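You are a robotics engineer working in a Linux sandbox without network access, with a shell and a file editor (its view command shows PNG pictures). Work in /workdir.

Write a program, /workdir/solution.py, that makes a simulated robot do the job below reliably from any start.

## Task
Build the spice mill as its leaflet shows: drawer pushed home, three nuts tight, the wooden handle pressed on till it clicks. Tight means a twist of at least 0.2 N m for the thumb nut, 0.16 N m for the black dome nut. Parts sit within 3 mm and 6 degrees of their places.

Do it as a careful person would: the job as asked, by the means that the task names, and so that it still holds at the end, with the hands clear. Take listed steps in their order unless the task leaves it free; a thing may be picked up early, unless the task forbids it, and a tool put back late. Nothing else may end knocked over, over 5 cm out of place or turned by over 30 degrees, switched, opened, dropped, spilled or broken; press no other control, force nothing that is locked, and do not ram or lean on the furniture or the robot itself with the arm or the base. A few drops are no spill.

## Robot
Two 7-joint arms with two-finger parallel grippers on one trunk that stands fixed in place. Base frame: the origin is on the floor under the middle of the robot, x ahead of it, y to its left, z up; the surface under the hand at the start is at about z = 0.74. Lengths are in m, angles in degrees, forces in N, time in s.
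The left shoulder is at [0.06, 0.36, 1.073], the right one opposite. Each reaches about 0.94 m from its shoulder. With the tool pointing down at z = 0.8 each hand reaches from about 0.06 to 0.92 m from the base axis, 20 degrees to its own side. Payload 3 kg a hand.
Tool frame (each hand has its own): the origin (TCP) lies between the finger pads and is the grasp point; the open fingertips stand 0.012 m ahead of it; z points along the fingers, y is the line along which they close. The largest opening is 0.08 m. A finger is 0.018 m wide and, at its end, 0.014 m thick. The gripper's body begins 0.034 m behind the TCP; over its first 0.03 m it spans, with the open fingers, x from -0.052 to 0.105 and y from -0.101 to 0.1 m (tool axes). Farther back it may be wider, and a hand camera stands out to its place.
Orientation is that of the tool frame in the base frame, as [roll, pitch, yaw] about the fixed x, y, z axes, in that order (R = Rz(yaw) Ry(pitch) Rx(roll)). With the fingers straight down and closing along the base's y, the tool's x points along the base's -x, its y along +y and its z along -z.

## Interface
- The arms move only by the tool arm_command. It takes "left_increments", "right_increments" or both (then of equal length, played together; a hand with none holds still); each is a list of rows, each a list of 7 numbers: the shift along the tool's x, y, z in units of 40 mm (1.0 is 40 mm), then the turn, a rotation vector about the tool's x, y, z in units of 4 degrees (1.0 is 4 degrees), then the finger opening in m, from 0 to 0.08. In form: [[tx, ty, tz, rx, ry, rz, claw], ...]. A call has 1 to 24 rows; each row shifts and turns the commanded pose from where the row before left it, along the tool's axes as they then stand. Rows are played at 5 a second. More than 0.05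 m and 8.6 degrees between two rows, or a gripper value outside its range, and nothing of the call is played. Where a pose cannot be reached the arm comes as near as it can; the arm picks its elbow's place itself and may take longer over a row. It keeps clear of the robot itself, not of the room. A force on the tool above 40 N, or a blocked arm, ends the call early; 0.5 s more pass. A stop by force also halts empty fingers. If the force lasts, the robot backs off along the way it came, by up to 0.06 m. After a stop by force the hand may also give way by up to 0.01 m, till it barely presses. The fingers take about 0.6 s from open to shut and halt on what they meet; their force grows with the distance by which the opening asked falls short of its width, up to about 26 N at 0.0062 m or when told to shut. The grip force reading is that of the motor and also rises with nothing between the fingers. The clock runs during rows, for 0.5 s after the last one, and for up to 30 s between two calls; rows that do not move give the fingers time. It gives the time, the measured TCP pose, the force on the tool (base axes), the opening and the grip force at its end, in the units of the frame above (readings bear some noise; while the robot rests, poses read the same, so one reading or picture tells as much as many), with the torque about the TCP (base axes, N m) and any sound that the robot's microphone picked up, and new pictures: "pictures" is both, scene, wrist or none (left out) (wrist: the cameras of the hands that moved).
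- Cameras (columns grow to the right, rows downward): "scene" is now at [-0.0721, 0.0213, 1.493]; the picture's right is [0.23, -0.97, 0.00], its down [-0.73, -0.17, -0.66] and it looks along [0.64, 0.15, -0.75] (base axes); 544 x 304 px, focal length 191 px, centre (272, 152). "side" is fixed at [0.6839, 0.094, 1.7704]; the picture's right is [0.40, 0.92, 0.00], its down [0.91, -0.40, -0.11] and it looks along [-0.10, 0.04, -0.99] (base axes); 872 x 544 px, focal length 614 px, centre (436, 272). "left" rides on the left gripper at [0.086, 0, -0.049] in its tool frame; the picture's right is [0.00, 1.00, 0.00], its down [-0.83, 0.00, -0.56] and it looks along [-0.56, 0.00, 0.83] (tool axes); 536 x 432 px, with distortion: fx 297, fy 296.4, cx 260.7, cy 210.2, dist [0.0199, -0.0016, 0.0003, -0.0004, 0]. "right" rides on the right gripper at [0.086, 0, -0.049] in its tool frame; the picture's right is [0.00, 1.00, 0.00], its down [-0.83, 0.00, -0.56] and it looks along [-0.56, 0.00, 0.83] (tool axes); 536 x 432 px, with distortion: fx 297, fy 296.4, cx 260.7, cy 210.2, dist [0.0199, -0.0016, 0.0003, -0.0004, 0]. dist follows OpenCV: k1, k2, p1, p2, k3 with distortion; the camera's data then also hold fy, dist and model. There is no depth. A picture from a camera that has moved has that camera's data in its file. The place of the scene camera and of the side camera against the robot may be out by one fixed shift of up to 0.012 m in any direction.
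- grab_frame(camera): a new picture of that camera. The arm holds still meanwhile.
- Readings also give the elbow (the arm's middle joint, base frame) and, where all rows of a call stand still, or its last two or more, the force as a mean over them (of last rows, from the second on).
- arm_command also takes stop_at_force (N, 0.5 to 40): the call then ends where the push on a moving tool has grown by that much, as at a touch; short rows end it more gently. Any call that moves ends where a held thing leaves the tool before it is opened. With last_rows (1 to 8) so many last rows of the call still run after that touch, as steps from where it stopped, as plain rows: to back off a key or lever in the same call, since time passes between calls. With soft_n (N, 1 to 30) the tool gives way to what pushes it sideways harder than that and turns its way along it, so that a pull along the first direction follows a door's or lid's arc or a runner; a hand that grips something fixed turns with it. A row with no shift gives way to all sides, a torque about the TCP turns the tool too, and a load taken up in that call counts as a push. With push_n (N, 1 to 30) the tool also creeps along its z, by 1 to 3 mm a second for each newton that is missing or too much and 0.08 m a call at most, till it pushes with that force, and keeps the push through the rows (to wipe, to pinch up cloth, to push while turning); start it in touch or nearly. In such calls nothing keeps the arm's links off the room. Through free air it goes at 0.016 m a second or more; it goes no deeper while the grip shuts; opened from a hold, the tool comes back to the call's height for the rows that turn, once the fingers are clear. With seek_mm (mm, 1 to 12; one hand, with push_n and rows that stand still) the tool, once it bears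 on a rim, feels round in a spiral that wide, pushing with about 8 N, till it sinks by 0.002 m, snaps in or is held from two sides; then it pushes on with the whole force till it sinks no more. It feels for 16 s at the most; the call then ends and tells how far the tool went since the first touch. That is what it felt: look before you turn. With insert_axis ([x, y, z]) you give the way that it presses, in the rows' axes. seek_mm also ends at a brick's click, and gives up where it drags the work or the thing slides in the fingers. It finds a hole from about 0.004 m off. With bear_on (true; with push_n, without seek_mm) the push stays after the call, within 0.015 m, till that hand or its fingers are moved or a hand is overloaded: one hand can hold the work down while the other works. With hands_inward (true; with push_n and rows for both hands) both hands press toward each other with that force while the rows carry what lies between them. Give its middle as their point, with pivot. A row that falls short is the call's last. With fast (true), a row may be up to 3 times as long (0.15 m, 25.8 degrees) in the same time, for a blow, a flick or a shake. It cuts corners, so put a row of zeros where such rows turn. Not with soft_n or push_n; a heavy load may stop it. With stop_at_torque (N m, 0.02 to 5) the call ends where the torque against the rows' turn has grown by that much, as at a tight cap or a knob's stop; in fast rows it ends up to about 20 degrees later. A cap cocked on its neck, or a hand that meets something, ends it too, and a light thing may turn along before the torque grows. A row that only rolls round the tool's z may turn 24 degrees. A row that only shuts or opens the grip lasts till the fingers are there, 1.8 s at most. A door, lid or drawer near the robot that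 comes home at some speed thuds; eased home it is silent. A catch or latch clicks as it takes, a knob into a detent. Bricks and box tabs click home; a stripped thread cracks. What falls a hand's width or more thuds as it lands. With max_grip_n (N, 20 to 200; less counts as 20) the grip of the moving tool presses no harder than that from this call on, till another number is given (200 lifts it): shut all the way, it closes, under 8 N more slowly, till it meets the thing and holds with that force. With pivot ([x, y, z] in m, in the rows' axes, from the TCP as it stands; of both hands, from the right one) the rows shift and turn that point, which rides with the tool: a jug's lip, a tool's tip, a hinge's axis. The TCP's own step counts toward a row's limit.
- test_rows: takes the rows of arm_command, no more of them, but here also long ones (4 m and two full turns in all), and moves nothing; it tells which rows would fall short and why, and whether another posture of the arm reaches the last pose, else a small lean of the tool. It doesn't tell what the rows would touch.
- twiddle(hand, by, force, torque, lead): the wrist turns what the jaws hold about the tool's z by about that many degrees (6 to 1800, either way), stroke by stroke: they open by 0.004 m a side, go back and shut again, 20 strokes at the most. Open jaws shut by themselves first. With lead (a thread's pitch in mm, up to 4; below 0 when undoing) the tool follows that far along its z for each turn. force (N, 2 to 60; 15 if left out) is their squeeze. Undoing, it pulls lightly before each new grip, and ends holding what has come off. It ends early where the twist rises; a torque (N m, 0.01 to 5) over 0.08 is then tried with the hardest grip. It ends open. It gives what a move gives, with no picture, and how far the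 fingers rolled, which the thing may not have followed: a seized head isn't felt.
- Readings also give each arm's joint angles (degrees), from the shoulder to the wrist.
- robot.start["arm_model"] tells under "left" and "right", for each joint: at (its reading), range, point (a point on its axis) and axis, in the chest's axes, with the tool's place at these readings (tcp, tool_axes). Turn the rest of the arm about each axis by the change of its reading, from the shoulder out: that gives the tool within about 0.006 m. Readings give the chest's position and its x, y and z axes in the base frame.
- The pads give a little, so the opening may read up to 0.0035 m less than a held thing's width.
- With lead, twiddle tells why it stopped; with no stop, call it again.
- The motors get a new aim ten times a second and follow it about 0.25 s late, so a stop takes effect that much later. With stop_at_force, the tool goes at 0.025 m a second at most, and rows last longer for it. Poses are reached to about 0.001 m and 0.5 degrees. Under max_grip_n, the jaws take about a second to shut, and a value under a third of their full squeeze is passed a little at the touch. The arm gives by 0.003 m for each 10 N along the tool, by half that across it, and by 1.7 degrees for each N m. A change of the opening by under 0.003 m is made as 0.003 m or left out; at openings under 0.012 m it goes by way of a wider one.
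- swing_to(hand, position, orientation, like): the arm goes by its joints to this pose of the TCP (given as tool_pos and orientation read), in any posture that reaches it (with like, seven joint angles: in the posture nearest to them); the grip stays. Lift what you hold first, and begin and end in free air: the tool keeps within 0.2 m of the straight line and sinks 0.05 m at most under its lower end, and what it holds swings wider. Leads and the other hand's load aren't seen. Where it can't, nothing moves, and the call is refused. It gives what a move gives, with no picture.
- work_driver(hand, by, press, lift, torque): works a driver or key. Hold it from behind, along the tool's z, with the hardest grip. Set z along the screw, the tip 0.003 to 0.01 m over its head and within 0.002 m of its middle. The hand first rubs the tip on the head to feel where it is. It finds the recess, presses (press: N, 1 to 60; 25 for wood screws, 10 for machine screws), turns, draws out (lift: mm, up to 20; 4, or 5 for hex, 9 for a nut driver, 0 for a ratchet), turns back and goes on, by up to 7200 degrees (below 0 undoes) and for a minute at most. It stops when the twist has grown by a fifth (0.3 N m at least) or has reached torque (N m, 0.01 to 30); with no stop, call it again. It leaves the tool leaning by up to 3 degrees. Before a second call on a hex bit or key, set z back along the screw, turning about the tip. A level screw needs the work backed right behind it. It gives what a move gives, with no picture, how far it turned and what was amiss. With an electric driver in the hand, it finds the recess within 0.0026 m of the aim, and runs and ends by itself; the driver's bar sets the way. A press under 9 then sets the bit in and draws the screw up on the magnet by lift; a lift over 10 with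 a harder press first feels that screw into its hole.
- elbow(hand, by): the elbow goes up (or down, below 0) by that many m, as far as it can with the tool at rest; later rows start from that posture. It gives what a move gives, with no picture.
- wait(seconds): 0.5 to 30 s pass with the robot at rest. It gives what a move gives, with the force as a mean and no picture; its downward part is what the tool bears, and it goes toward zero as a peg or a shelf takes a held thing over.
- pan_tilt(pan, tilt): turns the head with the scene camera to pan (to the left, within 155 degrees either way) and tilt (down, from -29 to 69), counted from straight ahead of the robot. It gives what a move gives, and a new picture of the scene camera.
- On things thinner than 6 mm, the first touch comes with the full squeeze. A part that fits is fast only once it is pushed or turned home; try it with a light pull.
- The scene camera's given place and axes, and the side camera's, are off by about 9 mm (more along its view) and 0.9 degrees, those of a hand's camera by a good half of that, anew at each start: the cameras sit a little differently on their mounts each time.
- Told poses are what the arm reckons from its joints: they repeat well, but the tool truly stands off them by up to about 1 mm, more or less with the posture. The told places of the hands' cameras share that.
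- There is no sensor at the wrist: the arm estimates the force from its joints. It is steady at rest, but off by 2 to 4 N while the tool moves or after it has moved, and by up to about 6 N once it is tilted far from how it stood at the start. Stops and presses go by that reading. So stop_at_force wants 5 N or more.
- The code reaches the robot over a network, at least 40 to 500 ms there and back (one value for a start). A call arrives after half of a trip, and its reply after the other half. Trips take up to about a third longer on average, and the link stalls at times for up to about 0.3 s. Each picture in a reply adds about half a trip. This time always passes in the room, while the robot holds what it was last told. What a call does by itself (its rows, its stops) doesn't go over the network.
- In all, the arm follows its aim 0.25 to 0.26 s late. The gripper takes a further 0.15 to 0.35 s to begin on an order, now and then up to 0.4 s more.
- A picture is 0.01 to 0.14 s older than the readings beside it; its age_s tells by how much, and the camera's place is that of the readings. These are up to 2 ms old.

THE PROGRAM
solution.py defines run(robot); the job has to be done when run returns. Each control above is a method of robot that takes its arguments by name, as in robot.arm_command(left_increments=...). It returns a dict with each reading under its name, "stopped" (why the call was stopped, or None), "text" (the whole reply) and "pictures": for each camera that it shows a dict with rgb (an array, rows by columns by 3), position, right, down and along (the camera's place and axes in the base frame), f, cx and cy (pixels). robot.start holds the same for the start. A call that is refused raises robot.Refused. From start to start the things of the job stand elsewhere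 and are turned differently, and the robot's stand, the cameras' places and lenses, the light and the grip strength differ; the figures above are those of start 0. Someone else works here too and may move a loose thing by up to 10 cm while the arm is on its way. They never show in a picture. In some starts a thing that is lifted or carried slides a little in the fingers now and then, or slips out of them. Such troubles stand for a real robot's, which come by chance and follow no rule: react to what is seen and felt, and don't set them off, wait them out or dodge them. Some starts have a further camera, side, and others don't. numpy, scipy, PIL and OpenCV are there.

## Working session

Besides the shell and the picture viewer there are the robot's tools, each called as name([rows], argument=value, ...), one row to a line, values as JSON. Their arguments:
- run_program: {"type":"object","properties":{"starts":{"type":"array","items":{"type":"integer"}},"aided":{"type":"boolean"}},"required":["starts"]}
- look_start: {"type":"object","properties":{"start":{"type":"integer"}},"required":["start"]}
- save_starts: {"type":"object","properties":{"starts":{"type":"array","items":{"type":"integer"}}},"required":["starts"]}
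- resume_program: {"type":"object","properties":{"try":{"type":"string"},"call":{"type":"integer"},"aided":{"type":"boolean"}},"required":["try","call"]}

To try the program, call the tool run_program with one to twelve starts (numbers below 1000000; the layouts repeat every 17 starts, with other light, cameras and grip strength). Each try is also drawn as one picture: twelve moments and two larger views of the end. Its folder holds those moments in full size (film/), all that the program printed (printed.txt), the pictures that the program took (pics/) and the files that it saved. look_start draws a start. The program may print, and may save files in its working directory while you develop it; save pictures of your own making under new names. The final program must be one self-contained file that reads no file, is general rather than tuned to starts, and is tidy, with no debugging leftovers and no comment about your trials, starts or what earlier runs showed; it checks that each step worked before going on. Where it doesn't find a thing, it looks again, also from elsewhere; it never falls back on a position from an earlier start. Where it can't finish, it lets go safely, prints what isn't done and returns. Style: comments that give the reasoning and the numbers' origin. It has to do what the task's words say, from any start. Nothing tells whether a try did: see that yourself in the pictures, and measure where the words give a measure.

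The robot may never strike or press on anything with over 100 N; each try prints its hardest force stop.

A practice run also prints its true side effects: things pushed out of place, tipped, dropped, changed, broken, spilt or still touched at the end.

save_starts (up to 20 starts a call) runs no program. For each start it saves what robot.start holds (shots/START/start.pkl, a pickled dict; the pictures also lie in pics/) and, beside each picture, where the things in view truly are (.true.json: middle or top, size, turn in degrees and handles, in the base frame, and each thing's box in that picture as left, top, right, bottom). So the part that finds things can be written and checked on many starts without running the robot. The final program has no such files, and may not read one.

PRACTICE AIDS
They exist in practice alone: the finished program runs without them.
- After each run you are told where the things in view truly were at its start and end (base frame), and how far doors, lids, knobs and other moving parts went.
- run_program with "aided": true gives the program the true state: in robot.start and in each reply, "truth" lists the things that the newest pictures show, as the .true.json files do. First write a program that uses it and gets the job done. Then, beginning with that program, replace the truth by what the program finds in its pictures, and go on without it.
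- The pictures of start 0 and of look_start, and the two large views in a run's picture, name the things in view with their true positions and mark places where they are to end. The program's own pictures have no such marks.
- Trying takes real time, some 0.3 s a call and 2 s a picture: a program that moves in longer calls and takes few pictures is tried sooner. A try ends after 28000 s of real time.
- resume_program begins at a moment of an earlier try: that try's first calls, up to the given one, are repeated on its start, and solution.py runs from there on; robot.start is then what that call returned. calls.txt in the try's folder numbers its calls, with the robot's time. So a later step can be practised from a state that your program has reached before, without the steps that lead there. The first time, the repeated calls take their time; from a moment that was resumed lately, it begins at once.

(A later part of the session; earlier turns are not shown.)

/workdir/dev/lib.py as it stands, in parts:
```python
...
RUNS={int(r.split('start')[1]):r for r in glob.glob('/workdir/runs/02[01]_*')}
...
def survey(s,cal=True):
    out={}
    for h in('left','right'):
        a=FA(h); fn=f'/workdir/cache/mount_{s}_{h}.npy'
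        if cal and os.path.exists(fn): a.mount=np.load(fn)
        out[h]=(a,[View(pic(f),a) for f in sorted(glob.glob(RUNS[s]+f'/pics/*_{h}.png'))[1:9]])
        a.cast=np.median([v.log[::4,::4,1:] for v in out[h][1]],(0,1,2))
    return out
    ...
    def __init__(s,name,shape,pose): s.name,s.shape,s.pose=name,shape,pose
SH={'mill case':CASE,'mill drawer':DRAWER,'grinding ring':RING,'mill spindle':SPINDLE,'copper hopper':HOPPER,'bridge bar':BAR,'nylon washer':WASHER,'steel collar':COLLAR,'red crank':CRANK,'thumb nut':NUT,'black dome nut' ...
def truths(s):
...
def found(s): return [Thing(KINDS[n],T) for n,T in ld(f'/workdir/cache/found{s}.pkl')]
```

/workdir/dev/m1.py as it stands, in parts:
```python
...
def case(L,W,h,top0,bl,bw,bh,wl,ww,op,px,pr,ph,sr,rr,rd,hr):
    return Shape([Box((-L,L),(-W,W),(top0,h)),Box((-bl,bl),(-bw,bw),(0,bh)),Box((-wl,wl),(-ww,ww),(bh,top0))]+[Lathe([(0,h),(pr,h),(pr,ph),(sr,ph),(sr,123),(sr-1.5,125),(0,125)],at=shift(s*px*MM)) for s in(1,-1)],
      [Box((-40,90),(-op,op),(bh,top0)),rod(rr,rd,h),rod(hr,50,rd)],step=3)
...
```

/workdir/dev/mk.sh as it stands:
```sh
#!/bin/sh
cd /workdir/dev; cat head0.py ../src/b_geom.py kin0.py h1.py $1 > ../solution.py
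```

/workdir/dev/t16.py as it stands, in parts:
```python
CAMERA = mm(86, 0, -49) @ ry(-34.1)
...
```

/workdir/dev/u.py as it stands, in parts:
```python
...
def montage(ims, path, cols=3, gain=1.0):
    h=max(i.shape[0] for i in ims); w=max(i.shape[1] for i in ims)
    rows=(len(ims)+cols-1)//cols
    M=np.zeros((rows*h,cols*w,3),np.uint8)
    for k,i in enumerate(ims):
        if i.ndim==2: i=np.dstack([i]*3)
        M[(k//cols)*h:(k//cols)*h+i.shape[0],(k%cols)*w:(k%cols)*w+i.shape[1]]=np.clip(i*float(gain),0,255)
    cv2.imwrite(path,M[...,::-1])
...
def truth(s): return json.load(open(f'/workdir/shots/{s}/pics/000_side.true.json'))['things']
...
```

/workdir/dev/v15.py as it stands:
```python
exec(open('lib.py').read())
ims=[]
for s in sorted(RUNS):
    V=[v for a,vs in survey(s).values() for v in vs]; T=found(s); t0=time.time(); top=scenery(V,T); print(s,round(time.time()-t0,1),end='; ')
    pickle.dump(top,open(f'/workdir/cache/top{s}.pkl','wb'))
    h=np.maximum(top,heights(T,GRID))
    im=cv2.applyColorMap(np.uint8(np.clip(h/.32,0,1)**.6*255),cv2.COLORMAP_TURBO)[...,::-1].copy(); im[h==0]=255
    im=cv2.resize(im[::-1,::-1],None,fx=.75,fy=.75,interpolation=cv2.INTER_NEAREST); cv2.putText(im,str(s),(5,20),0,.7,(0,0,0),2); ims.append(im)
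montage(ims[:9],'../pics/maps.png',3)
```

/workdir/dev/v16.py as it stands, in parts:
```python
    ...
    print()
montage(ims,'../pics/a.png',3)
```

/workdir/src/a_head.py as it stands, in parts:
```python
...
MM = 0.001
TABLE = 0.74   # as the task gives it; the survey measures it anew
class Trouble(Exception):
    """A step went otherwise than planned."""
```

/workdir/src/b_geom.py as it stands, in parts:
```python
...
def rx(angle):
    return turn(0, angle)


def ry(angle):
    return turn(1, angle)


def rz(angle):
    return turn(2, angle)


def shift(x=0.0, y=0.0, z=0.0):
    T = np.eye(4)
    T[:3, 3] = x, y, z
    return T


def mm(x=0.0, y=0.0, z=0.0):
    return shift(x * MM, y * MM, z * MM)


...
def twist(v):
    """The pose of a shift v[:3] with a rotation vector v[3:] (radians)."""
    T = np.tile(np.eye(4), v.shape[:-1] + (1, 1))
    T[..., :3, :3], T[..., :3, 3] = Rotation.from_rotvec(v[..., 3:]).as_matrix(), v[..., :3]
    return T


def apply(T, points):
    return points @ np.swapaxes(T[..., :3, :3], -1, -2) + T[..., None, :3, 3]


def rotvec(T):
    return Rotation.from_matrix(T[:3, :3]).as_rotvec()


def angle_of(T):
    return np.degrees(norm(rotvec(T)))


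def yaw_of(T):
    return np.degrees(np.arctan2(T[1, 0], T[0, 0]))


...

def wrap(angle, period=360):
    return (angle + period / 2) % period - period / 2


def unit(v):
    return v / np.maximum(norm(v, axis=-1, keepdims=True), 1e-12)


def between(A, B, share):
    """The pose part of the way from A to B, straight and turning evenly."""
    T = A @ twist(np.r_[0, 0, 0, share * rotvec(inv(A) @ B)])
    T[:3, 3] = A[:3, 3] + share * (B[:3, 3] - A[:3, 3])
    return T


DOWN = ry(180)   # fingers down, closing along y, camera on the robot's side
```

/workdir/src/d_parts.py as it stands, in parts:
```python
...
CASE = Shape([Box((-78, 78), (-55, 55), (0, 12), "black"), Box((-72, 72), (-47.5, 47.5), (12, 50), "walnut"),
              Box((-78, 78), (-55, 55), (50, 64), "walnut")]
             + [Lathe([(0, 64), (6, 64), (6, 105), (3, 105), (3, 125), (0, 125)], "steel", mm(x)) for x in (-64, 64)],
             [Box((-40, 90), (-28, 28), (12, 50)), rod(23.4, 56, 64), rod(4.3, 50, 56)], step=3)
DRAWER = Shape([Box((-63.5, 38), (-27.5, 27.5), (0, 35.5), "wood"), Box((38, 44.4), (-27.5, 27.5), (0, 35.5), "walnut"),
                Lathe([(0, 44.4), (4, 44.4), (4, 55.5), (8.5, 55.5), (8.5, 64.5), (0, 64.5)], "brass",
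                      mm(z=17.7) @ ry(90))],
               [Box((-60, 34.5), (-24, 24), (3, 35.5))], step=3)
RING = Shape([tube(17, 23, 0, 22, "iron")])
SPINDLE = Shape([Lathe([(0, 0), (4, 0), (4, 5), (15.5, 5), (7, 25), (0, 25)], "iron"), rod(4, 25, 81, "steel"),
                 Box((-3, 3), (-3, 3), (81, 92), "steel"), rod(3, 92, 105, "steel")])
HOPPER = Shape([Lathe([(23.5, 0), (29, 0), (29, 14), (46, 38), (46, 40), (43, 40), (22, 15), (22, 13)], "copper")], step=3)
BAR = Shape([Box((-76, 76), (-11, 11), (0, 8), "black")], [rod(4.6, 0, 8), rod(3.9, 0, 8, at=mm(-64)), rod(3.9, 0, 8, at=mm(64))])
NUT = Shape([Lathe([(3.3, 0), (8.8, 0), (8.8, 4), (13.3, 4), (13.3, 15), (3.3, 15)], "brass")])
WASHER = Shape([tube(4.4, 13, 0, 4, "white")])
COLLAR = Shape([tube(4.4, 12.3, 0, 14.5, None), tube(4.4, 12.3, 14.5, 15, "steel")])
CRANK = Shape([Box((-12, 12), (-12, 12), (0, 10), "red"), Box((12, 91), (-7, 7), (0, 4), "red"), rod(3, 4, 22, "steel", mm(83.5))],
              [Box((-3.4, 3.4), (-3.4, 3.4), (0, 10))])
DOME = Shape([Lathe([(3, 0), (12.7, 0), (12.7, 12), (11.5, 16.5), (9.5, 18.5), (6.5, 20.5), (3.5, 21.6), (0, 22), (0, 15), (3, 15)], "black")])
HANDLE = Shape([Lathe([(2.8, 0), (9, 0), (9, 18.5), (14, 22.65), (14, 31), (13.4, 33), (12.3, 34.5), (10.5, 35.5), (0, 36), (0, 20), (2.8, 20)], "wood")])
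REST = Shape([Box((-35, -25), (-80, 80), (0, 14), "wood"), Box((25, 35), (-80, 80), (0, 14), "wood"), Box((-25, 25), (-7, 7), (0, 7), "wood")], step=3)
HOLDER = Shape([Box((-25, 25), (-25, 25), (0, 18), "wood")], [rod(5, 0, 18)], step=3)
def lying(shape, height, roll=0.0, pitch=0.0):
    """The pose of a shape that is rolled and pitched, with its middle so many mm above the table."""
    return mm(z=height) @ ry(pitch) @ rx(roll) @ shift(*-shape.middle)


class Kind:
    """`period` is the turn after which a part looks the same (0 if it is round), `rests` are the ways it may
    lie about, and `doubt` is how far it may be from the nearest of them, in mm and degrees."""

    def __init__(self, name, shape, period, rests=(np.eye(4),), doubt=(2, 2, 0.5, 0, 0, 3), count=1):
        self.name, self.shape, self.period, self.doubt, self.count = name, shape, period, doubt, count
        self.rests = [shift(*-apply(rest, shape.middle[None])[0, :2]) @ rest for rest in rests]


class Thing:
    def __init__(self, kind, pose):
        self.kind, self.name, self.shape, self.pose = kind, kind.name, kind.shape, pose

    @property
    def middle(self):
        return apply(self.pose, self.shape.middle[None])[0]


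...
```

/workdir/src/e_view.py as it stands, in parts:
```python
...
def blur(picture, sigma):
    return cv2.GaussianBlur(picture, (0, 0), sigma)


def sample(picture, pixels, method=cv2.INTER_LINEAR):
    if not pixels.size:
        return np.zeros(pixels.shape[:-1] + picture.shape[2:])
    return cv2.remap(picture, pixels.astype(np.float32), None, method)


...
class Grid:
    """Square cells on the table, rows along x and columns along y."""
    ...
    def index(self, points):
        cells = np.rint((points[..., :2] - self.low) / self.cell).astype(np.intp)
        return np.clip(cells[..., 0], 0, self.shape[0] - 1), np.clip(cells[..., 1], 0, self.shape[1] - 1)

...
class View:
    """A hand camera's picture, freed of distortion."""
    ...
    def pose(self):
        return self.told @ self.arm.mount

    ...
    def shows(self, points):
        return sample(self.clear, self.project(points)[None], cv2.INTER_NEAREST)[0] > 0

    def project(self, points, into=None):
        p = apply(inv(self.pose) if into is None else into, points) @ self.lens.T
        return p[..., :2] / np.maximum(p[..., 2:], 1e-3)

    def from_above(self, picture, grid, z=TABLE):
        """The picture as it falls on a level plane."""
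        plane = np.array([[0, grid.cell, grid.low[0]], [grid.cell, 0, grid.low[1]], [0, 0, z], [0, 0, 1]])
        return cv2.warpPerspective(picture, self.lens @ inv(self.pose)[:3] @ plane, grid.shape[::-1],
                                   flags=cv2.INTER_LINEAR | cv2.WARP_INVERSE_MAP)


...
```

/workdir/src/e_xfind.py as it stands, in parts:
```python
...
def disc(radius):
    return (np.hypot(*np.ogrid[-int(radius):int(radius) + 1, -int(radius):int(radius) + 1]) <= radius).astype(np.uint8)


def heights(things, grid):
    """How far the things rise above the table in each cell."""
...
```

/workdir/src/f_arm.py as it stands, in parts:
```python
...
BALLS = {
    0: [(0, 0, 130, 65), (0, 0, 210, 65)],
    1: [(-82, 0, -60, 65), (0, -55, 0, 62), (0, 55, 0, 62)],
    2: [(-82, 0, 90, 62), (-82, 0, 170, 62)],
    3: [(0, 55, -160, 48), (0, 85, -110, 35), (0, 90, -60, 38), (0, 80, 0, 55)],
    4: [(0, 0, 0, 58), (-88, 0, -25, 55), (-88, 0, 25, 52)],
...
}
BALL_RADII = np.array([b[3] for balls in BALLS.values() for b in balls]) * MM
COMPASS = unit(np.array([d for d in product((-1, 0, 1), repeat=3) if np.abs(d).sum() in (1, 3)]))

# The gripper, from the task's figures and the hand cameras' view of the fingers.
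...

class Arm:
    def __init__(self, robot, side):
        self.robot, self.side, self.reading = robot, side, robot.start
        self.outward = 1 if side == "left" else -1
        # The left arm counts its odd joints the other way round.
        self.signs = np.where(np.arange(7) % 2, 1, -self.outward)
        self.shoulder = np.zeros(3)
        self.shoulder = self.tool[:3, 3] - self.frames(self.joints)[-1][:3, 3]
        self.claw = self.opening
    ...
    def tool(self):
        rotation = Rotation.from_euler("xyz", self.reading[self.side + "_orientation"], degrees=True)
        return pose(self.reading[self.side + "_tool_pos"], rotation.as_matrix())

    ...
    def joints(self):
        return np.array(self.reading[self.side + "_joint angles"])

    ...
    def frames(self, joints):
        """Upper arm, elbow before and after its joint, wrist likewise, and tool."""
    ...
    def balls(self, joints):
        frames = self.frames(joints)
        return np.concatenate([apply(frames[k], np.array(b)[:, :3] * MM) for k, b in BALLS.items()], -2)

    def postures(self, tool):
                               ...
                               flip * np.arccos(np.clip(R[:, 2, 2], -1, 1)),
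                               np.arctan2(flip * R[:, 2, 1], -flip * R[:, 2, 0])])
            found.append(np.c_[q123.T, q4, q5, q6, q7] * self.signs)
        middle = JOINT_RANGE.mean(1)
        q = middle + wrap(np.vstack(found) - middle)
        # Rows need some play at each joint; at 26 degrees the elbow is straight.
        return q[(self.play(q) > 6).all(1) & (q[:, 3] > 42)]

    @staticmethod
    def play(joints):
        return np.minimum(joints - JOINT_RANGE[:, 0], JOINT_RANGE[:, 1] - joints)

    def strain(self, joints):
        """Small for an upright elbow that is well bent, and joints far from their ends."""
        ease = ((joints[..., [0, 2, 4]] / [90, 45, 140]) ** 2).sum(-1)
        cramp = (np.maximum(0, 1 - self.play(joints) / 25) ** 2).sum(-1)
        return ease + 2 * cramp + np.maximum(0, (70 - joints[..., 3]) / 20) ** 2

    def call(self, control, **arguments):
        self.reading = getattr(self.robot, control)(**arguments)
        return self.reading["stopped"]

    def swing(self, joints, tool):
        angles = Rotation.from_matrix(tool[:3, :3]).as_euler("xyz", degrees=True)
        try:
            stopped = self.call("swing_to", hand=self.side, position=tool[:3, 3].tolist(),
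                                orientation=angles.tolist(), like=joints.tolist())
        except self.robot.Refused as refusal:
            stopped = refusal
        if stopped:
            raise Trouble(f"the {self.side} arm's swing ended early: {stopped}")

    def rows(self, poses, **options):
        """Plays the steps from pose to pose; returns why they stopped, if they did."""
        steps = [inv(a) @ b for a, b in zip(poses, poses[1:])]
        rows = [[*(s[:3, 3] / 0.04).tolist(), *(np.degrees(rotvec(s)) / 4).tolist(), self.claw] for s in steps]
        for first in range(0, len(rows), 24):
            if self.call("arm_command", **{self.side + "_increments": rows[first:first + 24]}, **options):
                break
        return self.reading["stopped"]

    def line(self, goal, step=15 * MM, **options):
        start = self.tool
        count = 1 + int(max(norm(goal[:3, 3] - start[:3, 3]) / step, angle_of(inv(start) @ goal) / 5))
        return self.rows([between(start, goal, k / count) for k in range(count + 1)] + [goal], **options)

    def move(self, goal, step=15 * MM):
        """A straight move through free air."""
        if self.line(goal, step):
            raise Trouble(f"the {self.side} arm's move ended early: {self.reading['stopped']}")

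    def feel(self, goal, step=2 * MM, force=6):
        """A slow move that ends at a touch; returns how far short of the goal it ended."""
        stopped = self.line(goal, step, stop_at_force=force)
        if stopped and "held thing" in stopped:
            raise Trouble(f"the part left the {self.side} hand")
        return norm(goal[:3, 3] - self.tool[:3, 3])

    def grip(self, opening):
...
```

View /workdir/pics/maps.png

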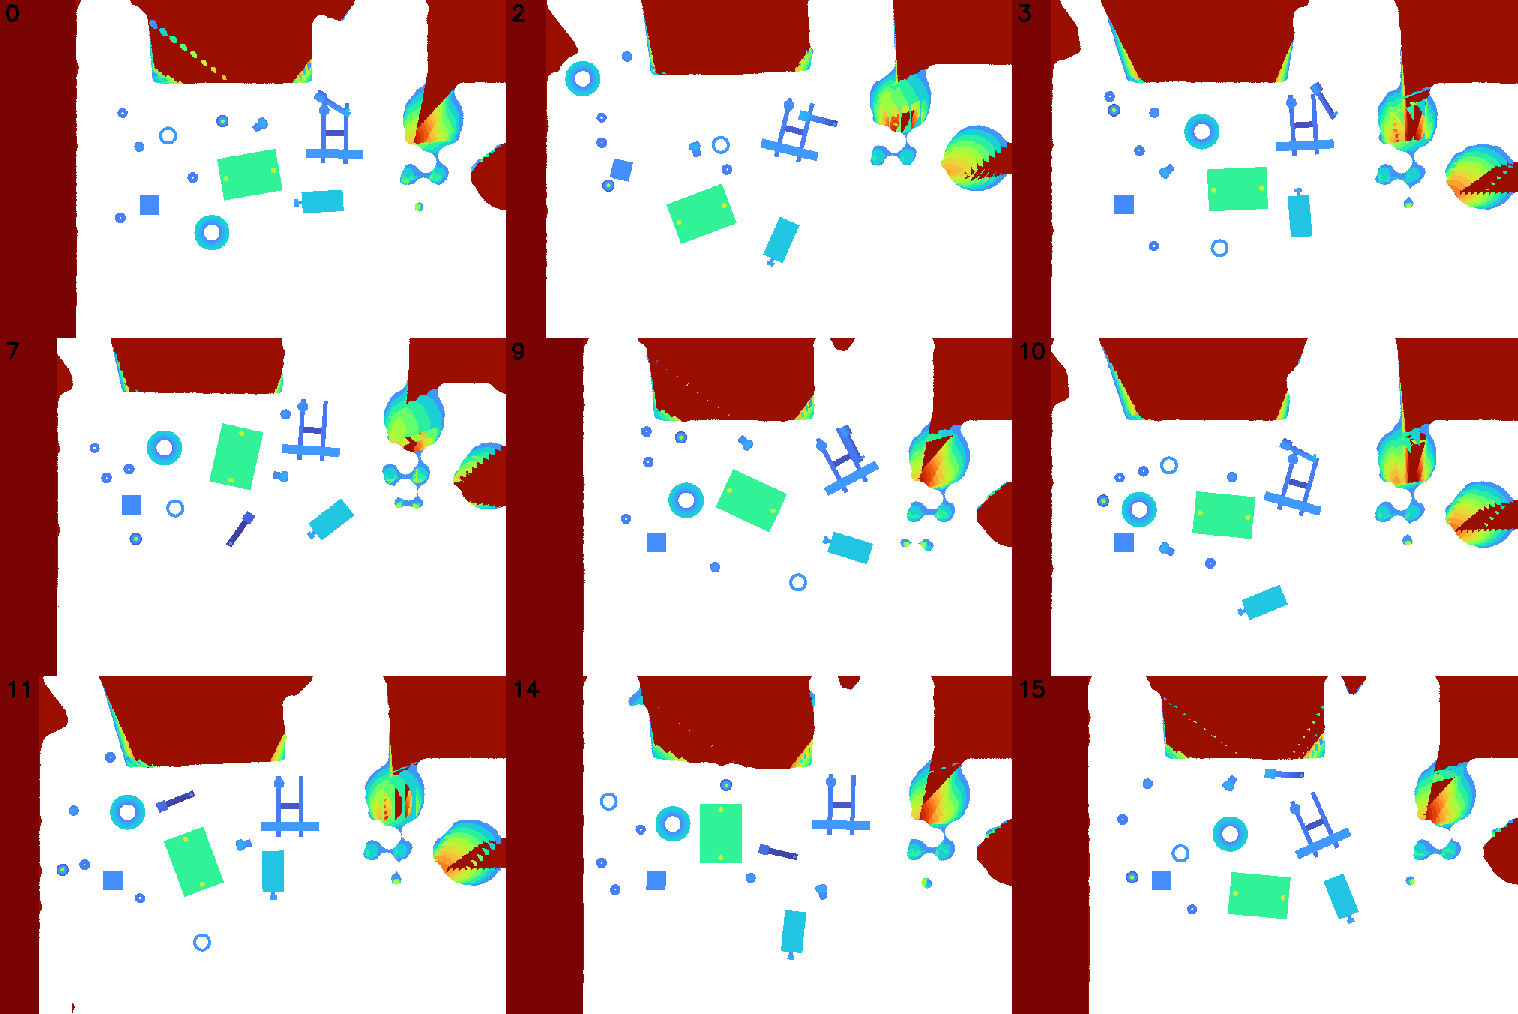

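```bash
cd /workdir && cat > src/g_room.py <<'E'
# ---------------------------------------------------------------------------
# The room, as a map of heights above the table.
# ---------------------------------------------------------------------------

GRID = Grid(*SURVEYED, 2 * MM)


def scenery(views, things):
    """Heights of all that is no part of the kit.  The air is free wherever a camera saw bare table through it."""
    known = cv2.dilate(np.uint8(heights(things, GRID) > 0), disc(10))
    bare, seen = (sum(view.from_above(getattr(view, mask), GRID).astype(int) for view in views) for mask in ("bare", "clear"))
    # Patches of the table's colour on other things are small, and so are knots and the gaps between planks.
    table = np.uint8(bare > 0.5 * seen) | known
    for change, radius in (cv2.MORPH_OPEN, 4), (cv2.MORPH_CLOSE, 6), (cv2.MORPH_OPEN, 12):
        table = cv2.morphologyEx(table, change, disc(radius))
    labels = cv2.connectedComponents(table)[1]
    table = labels == np.bincount(labels[labels > 0]).argmax()
    top = np.full(GRID.shape, 0.3, np.float32)   # the cameras flew over all that is lower
    for view in views:
        plane = view.from_above(cv2.erode(view.bare, disc(2)), GRID) & table
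        for z in np.linspace(0.28, 0, 15):
            share = z / (view.eye[2] - TABLE)
            toward_eye = np.c_[(1 - share) * np.eye(2), share * (view.eye[1::-1] - GRID.low[::-1]) / GRID.cell]
            top[(cv2.warpAffine(plane, toward_eye, GRID.shape[::-1], flags=cv2.INTER_NEAREST) > 0) & (top > z)] = z
    top[(known > 0) | table & (top < 0.05)] = 0
    near = table[:GRID.index(np.array([0.5, 0]))[0]].any(0)
    top[(np.cumsum(table, 0) < 8) & near] = 0   # between the robot and the table
    top[:, table.sum(0) < 0.1 / GRID.cell] = 2   # beside the table there may be a wall
    return top
E
cd dev && python3 v15.py
```

```text
0 1.9; 2 0.5; 3 0.7; 7 0.6; 9 0.6; 10 0.8; 11 0.9; 14 0.9; 15 0.7; 16 0.6; 
```

View /workdir/pics/maps.png

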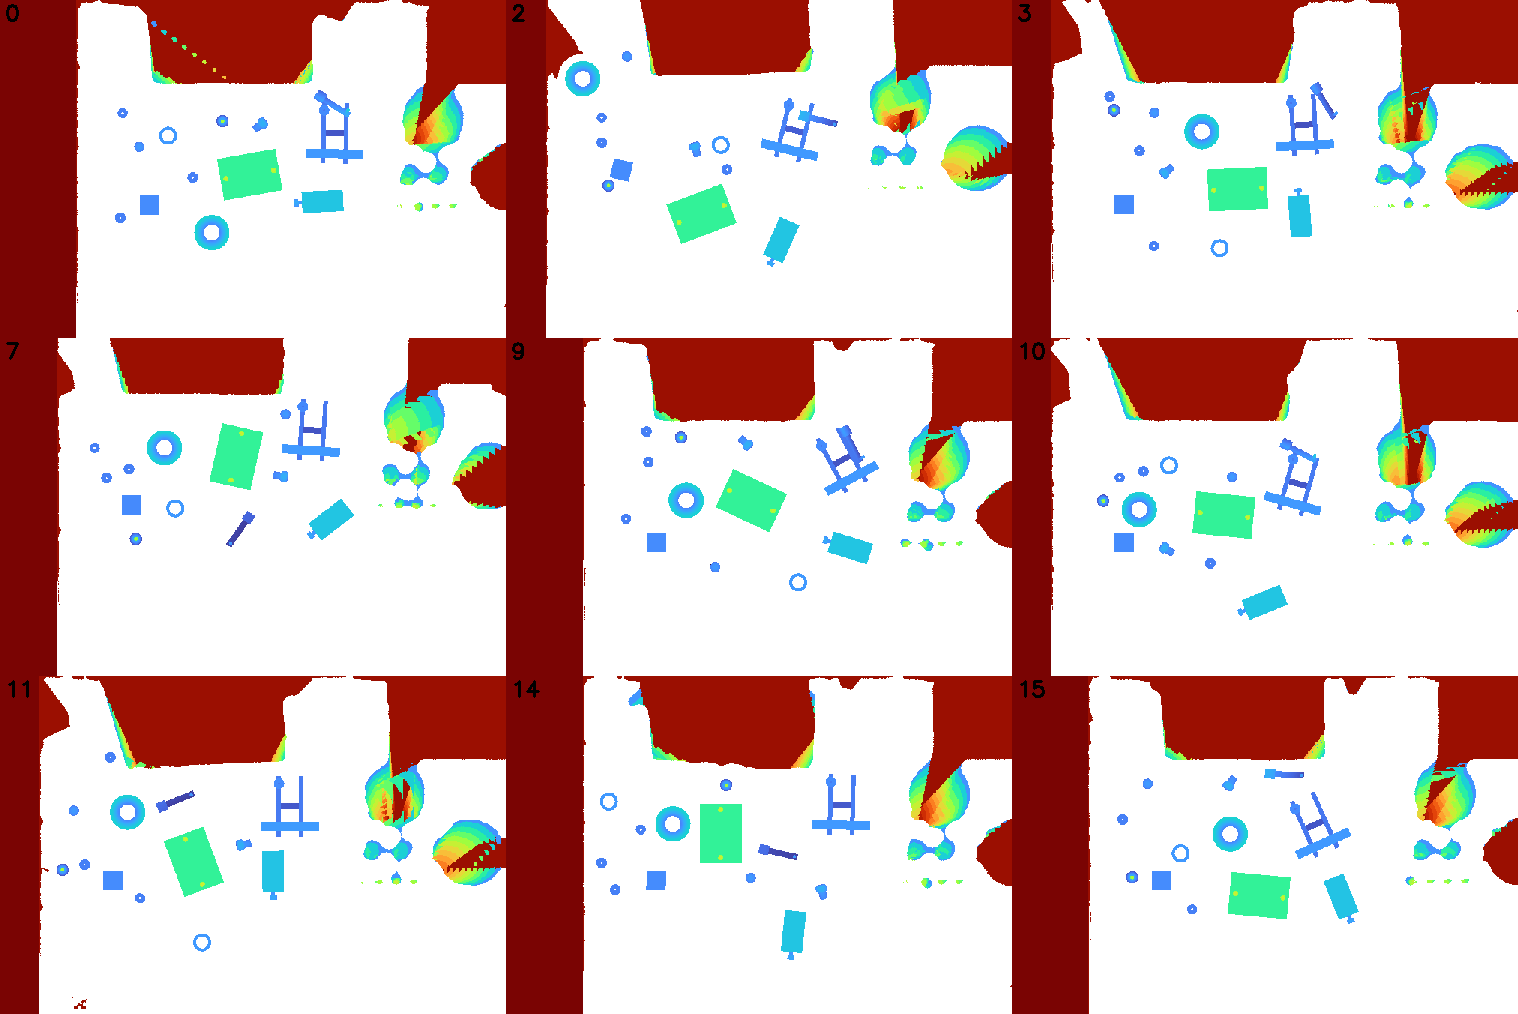

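```bash
cd /workdir && python3 - <<'E'
p='src/g_room.py'; s=open(p).read()
a=s.index("    top[(known > 0) | table")
s=s[:a]+'''    top[table & (top < 0.05)] = 0
    top = cv2.dilate(top * (1 - known), disc(2)) * (1 - known)
    top[:int(np.median(table.argmax(0))) + 12] = 0   # between the robot and the table
    top[:, table.sum(0) < 0.1 / GRID.cell] = 2       # beside the table there may be a wall
    return top
'''
open(p,'w').write(s)
E
cd dev && python3 v15.py && cat > v17.py <<'E'
exec(open('lib.py').read())
ims=[]
for s in sorted(RUNS):
    V=[v for a,vs in survey(s).values() for v in vs]; T=found(s); c=T[0]
    ty=[t for t in truth(s) if t['name']=='mill case'][0]['yaw']
    if abs(wrap(yaw_of(c.pose)-ty))>90: c.pose=c.pose@rz(180)
    for e in (0,180):
        P=c.pose@rz(e); res=[]
        g=np.mgrid[72.5:73,-50:50.1:1,5:66:1].transpose(1,2,3,0)[0]*MM
        for v in V:
            eye=apply(inv(P),v.eye[None])[0]; d=unit(eye-[.072,0,.03])
            pts=apply(P,g.reshape(-1,3))
            if d[0]>.15 and v.shows(pts[::37]).mean()>.8: res.append((d[0],v))
        res.sort(key=lambda r:-r[0])
        for k in range(2):
            im=np.zeros((122,202,3),np.uint8)
            if k<len(res):
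                v=res[k][1]; im=cv2.resize(np.clip(sample(v.rgb,v.project(apply(P,g.reshape(-1,3))).reshape(*g.shape[:2],2))*2.5,0,255).astype(np.uint8).transpose(1,0,2)[::-1],None,fx=2,fy=2)
                cv2.putText(im,f'{s} {"open" if e==0 else "shut"} {res[k][0]:.2f}',(2,12),0,.45,(0,255,255),1)
            ims.append(im)
montage(ims,'../pics/a.png',8)
E
python3 v17.py
```

```text
0 1.8; 2 0.6; 3 0.6; 7 0.5; 9 0.6; 10 0.6; 11 0.6; 14 0.8; 15 0.6; 16 0.5; 
```

View /workdir/pics/a.png

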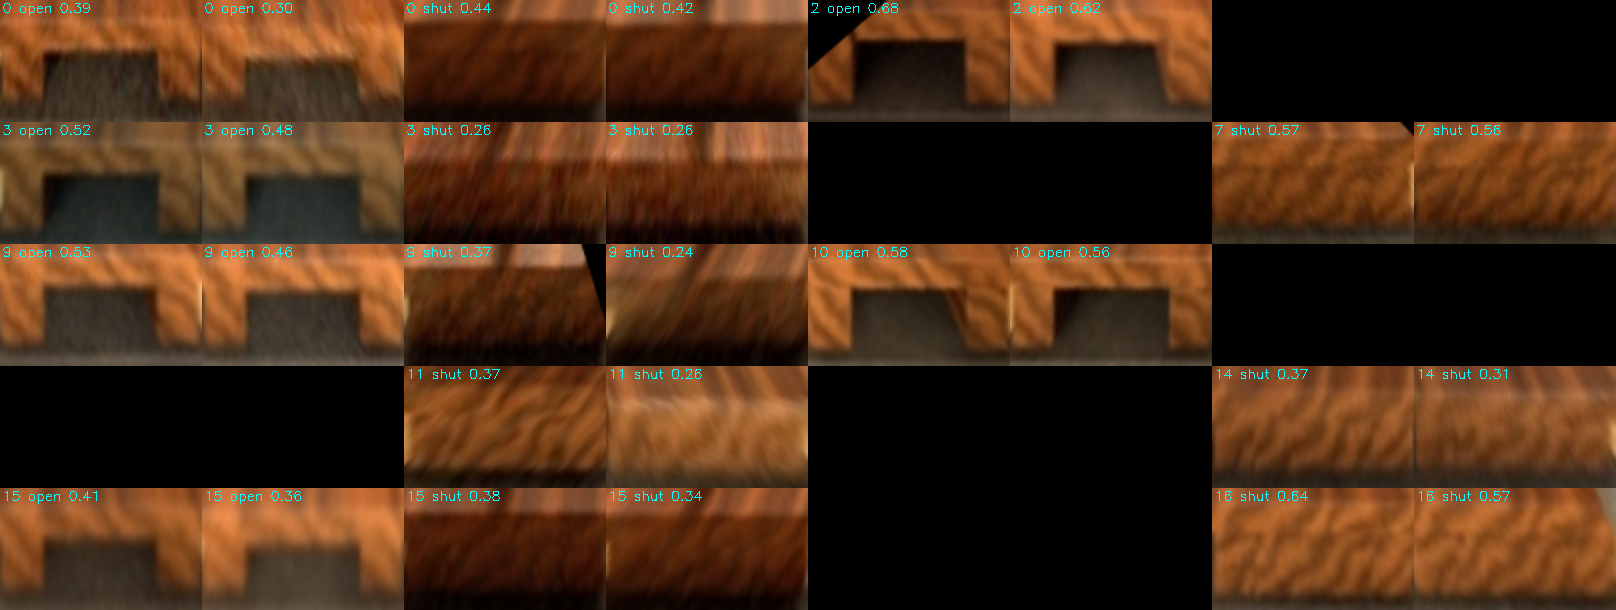

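```bash
cd /workdir
python3 - <<'E'
p='src/d_parts.py'; s=open(p).read()
a=s.index('class Kind:')
s=s[:a]+'''class Grasp:
    """The tool's pose in a part's frame, and the part's width there in mm."""

    def __init__(self, pose, width, cost=0.0):
        self.pose, self.width, self.cost = pose, width * MM, cost
        self.opening = self.width + 10 * MM


def from_above(tip, lean=0, x=0, spin=0):
    """The tool with its fingertips' lowest corner `tip` mm up.  A positive lean lifts the camera."""
    a = np.radians(lean)
    return mm(x, 0, tip + 12 * np.cos(a) + 9 * abs(np.sin(a))) @ rz(spin) @ ry(lean) @ DOWN


def pinches(width, tip, leans=(0, 15, -15, 28, 40, 50), x=0, spins=(0,), cost=0):
    return [Grasp(from_above(tip, lean, x, spin), width, cost + (lean / 25) ** 2) for lean in leans for spin in spins]


class Kind:
    """`period` is the turn after which a part looks the same (0 if it is round), `rests` are the ways it may
    lie about, and `doubt` is how far it may be from the nearest of them, in mm and degrees."""

    def __init__(self, name, shape, period, grasps=(), rests=(np.eye(4),), doubt=None, count=1):
        self.name, self.shape, self.period, self.count = name, shape, period, count
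        self.grasps = sorted(grasps, key=lambda grasp: grasp.cost)
        self.rests = [shift(*-apply(rest, shape.middle[None])[0, :2]) @ rest for rest in rests]
        self.doubt = np.array(doubt or (2, 2, 0, 0, 0, 3 if period else 0), float)
        self.turns = rz(np.arange(0, 360, period or 15))


class Thing:
    def __init__(self, kind, pose):
        self.kind, self.name, self.shape, self.pose = kind, kind.name, kind.shape, pose

    @property
    def middle(self):
        return apply(self.pose, self.shape.middle[None])[0]


# Fingers stay clear of what a part sinks into or is laid on, and the palm stays above the spindle's top.
ON_RAILS = np.eye(4), mm(z=14)
KINDS = {kind.name: kind for kind in (
    Kind("case", CASE, 180),
    # The hopper is wider than the jaws, so it is pinched by its wall, which slopes by 36 degrees.
    Kind("hopper", HOPPER, 0, [Grasp(mm(0, -45, 40) @ rx(36) @ rz(spin) @ DOWN, 6.5) for spin in (0, 180)]),
    Kind("drawer", DRAWER, 360, pinches(55, 15, (-20, -12), 34, (180,)) + pinches(55, 15, (30, 42), 34, cost=1)),
    Kind("bar", BAR, 180, pinches(22, 1.2, (0, 15), 40, (180,)) + pinches(22, 1.2, (0, 15, 37), 40, cost=0.5), ON_RAILS),
    # A crank that has rolled over is held by the ends of its hub, above the arm.
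    Kind("crank", CRANK, 360, pinches(24, 2, spins=(0, 180)) + pinches(24, 5, (0, 20, -20, 37, -37), spins=(90, 270), cost=2),
         [lying(CRANK, *way) for way in ((11,), (26,), (21, 0, 11), (15, 38), (15, -38), (22, 38, -8), (22, -38, -8))],
         (2, 2, 3, 8, 6, 4)),
    # At 37 degrees a corner of the fingertip is right under the grasp point.
    Kind("washer", WASHER, 0, pinches(26, 1, (0, 37)), ON_RAILS),
    Kind("ring", RING, 0, pinches(46, 10)),
    Kind("nut", NUT, 0, pinches(26.6, 4.5), count=2),
    Kind("spindle", SPINDLE, 0, pinches(8, 63)),
    Kind("dome", DOME, 0, pinches(25.4, 3)),
    Kind("collar", COLLAR, 0, pinches(24.6, 4)),
    Kind("rest", REST, 180),
    Kind("holder", HOLDER, 90),
    # The handle lies on its head and the end of its stem, so the hand leans both there and on the mill.
    Kind("handle", HANDLE, 0, [Grasp(mm(z=27) @ ry(lean) @ DOWN @ mm(z=-2.5), 28, cost)
                               for lean, cost in ((-52, 0), (52, 0.5), (-66, 1), (66, 1.5), (-38, 1), (38, 1.5))],
         [lying(HANDLE, 12.7, 0, 77.55)], (2, 2, 0, 0, 0, 8)),
)}


class Step:
    """A part's seat in the case's frame, the pose in which the hand lets go of it, and the way in
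    mm back from there to where the part is clear of the mill."""

    def __init__(self, name, seat, back, leave=np.eye(4), wiggle=()):
        self.kind, self.seat, self.leave, self.wiggle = KINDS[name], seat, leave @ seat, wiggle
        self.back = np.array(back if np.ndim(back) else (0, 0, back)) * MM


# The leaflet's order.  Nuts slide on till 6 mm over their seats, where the thread begins.  The wiggles
# are turns to try: the bar has two studs to meet, and the crank's square hole has 17 degrees of play.
STEPS = [
    Step("drawer", mm(30, 0, 12), (64, 0, 0), mm(48, 0, 1)),
    Step("ring", mm(z=56), 8),
    Step("spindle", mm(z=51), 27),
    Step("hopper", mm(z=64), 92),
    Step("bar", mm(z=105), 51, wiggle=(1, -1, 2, -2)),
    Step("nut", mm(64, 0, 113), 6.4, mm(z=5.6)),
    Step("nut", mm(-64, 0, 113), 6.4, mm(z=5.6)),
    Step("washer", mm(z=113), 43),
    Step("collar", mm(z=117), 39),
    Step("crank", mm(z=133), 23, wiggle=(13, 26, 39, -13, -26, -39, 45, 19, -19, 32, -32, 6, -6)),
    Step("dome", mm(z=143), 7, mm(z=6)),
    Step("handle", mm(83.5, 0, 137), 16, mm(z=2)),
]
'''
open(p,'w').write(s)

p='src/f_arm.py'; s=open(p).read()
s=s.replace('''BALL_RADII = np.array([b[3] for balls in BALLS.values() for b in balls]) * MM
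COMPASS = unit(np.array([d for d in product((-1, 0, 1), repeat=3) if np.abs(d).sum() in (1, 3)]))
''','''HAND_BALLS = np.array([(0, -55, -65, 55), (0, 55, -65, 55), (80, 0, -50, 35), (0, 0, -10, 35)]) * MM
COMPASS = unit(np.array([d for d in product((-1, 0, 1), (-1, 0, 1), (-1, 0)) if any(d)]))
''')
a=s.index('class Arm:'); b=s.index('    @property\n    def joints')
s=s[:a]+'''def placed(balls, frame):
    centres = apply(frame, balls[:, :3])
    return np.concatenate([centres, np.broadcast_to(balls[:, 3:], centres[..., :1].shape)], -1)


class Arm:
    def __init__(self, robot, side):
        self.robot, self.side, self.reading = robot, side, robot.start
        self.outward = 1 if side == "left" else -1
        # The left arm counts its odd joints the other way round.
        self.signs = np.where(np.arange(7) % 2, 1, -self.outward)
        self.tool, self.claw = self.read_tool, self.opening
        self.shoulder = np.zeros(3)
        self.shoulder = self.tool[:3, 3] - self.frames(self.joints)[-1][:3, 3]
        self.park = shift(0.3, 0.36 * self.outward, 1.15) @ DOWN
        self.park_joints = min(self.postures(self.park), key=self.strain)
        self.mount, self.cast = np.eye(4), None   # the camera's true place against its told one, and its colour cast
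        self.cameras = []                         # its told places against the tool's
        self.load = self.grasp = None             # the thing held, and how
        self.exit = None                          # the way out of a tight place
        self.heard = False

    @property
    def read_tool(self):
        rotation = Rotation.from_euler("xyz", self.reading[self.side + "_orientation"], degrees=True)
        return pose(self.reading[self.side + "_tool_pos"], rotation.as_matrix())

'''+s[b:]
s=s.replace('''        return np.concatenate([apply(frames[k], np.array(b)[:, :3] * MM) for k, b in BALLS.items()], -2)
''','''        return np.concatenate([placed(np.array(balls) * MM, frames[k]) for k, balls in BALLS.items()], -2)

    def bulk(self, joints):
        return np.concatenate([self.balls(joints), placed(HAND_BALLS, self.frames(joints)[-1])], -2)
''')
s=s.replace('''    @staticmethod
    def play''','''    def follow(self, joints, tool):
        """For each of these postures the nearest that reaches the pose; NaN where none is near."""
        postures = np.vstack([self.postures(tool), np.full(7, 1e3)])
        nearest = postures[norm(joints[..., None, :] - postures, axis=-1).argmin(-1)]
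        return np.where(np.abs(nearest - joints).max(-1, keepdims=True) < 60, nearest, np.nan)

    @staticmethod
    def play''')
a=s.index('    def call(self')
s=s[:a]+'''    def call(self, control, **arguments):
        try:
            self.reading = getattr(self.robot, control)(**arguments)
        except self.robot.Refused as refusal:
            raise Trouble(f"the {self.side} arm refused: {refusal}") from None
        self.tool = self.read_tool
        self.heard |= any(word in str(self.reading.get("heard")) for word in ("snap", "click"))
        if self.load and self.opening < self.grasp.width / 2:
            name, self.load = self.load.name, None
            raise Trouble(f"the {name} slipped out of the fingers")
        return self.reading["stopped"]

    def swing(self, joints, tool):
        angles = Rotation.from_matrix(tool[:3, :3]).as_euler("xyz", degrees=True)
        if self.call("swing_to", hand=self.side, position=tool[:3, 3].tolist(), orientation=angles.tolist(), like=joints.tolist()):
            raise Trouble(f"the {self.side} arm's swing ended early: {self.reading['stopped']}")

    def rows(self, poses, **options):
        """Plays the steps from pose to pose; returns why they stopped, if they did."""
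        steps = [inv(a) @ b for a, b in zip(poses, poses[1:])]
        rows = [[*(s[:3, 3] / 0.04).tolist(), *(np.degrees(rotvec(s)) / 4).tolist(), self.claw] for s in steps]
        for first in range(0, len(rows), 24):
            if self.call("arm_command", **{self.side + "_increments": rows[first:first + 24]}, **options):
                return self.reading["stopped"]
        if apart(self.tool, poses[-1]) < 1.5 * MM:   # steps are truer than the reading, which is noisy
            self.tool = poses[-1]
        return None

    def line(self, goal, step=12 * MM, **options):
        start = self.tool
        count = 1 + int(max(apart(start, goal) / step, angle_of(inv(start) @ goal) / 5))
        return self.rows([between(start, goal, k / count) for k in range(count + 1)] + [goal], **options)

    def move(self, goal, step=12 * MM):
        """A straight move through free air."""
        if self.line(goal, step) or apart(self.tool, goal) > 8 * MM:
            raise Trouble(f"the {self.side} arm fell short of its aim: {self.reading['stopped']}")

    def feel(self, goal, step=2 * MM, force=6):
        """A slow move that ends at a touch; returns how far short of the goal it ended."""
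        self.line(goal, step, stop_at_force=force)
        return apart(self.tool, goal)

    def grip(self, opening):
        if abs(opening - self.claw) > MM or abs(opening - self.opening) > 3 * MM:
            self.claw = float(np.clip(opening, 0, 0.08))
            self.rows([self.tool] * 2)
        return self.opening

    def look(self):
        """A picture.  The camera's told place is steadier than the tool's, so it gives the tool's too."""
        view = View(self.robot.grab_frame(camera=self.side)["pictures"][self.side], self)
        offset = inv(self.read_tool @ CAMERA) @ view.told
        self.cameras.append(np.r_[offset[:3, 3], rotvec(offset)])
        self.tool = view.told @ inv(CAMERA @ twist(np.mean(self.cameras, 0)))
        return view
'''
open(p,'w').write(s)

p='src/b_geom.py'; s=open(p).read()
s=s.replace('''def wrap(''','''def apart(A, B):
    return norm(A[:3, 3] - B[:3, 3])


def wrap(''')
open(p,'w').write(s)

p='src/e_wfit.py'; s=open(p).read()
s+='''

def openness(case, views):
    """Votes that the case's +x is its open end, and their weight.  The opening shows the grey floor
    between walnut walls; the closed end is as red in the middle as at its sides."""
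    wall = np.array(list(product([72], (-38, -10, 10, 38), (18, 24, 30)))) * MM
    votes = weight = 0
    for view, end in product(views, (1, -1)):
        points = apply(case.pose, wall * [end, 1, 1])
        facing = end * unit(view.eye - points.mean(0)) @ case.pose[:3, 0]
        if facing > 0.3 and view.shows(points).all():
            red = np.median(sample(blur(view.colour, 1), view.project(points)[None])[0, :, 1].reshape(4, 3), 1)
            votes += end * facing * np.sign(red[[0, 3]].mean() - red[1:3].mean() - 0.12)
            weight += facing
    return votes, weight
'''
open(p,'w').write(s)
E
sed -i 's/def from_above(tip/def fingertips(tip/; s/Grasp(from_above(tip/Grasp(fingertips(tip/' src/d_parts.py
cd dev && cat > v17.py <<'E'
exec(open('lib.py').read())
for s in sorted(RUNS):
    V=[v for a,vs in survey(s).values() for v in vs]; T=found(s); c=T[0]
    ty=[t for t in truth(s) if t['name']=='mill case'][0]['yaw']
    if abs(wrap(yaw_of(c.pose)-ty))>90: c.pose=c.pose@rz(180)
    out=[]
    wall = np.array(list(product([72], (-38, -10, 10, 38), (18, 24, 30)))) * MM
    for view, end in product(V, (1, -1)):
        points = apply(c.pose, wall * [end, 1, 1])
        facing = end * unit(view.eye - points.mean(0)) @ c.pose[:3, 0]
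        if facing > 0.3 and view.shows(points).all():
            red = np.median(sample(blur(view.colour, 1), view.project(points)[None])[0, :, 1].reshape(4, 3), 1)
            out.append(f'{"O" if end>0 else "s"}{red[[0, 3]].mean() - red[1:3].mean():.2f}')
    print(s,np.round(openness(c,V),2),*out)
E
python3 v17.py
```

```text
0 [1.23 1.23] s-0.04 s-0.04 O0.44
2 [2.37 2.37] O0.42 O0.43 O0.43 O0.44
3 [1.92 1.92] O0.48 O0.45 O0.45 O0.45
7 [1.86 1.86] s-0.00 s0.01 s0.04 s0.03
9 [2.07 2.07] s0.07 O0.40 O0.40 O0.42 O0.43
10 [2.22 2.22] O0.40 O0.41 O0.43 O0.42
11 [0.37 0.37] s0.01
14 [0.67 0.67] s-0.01 s0.00
15 [2.11 2.11] s0.04 s0.02 O0.37 O0.32 O0.36 O0.39
16 [1.72 1.72] s0.01 s-0.01 s0.00
```

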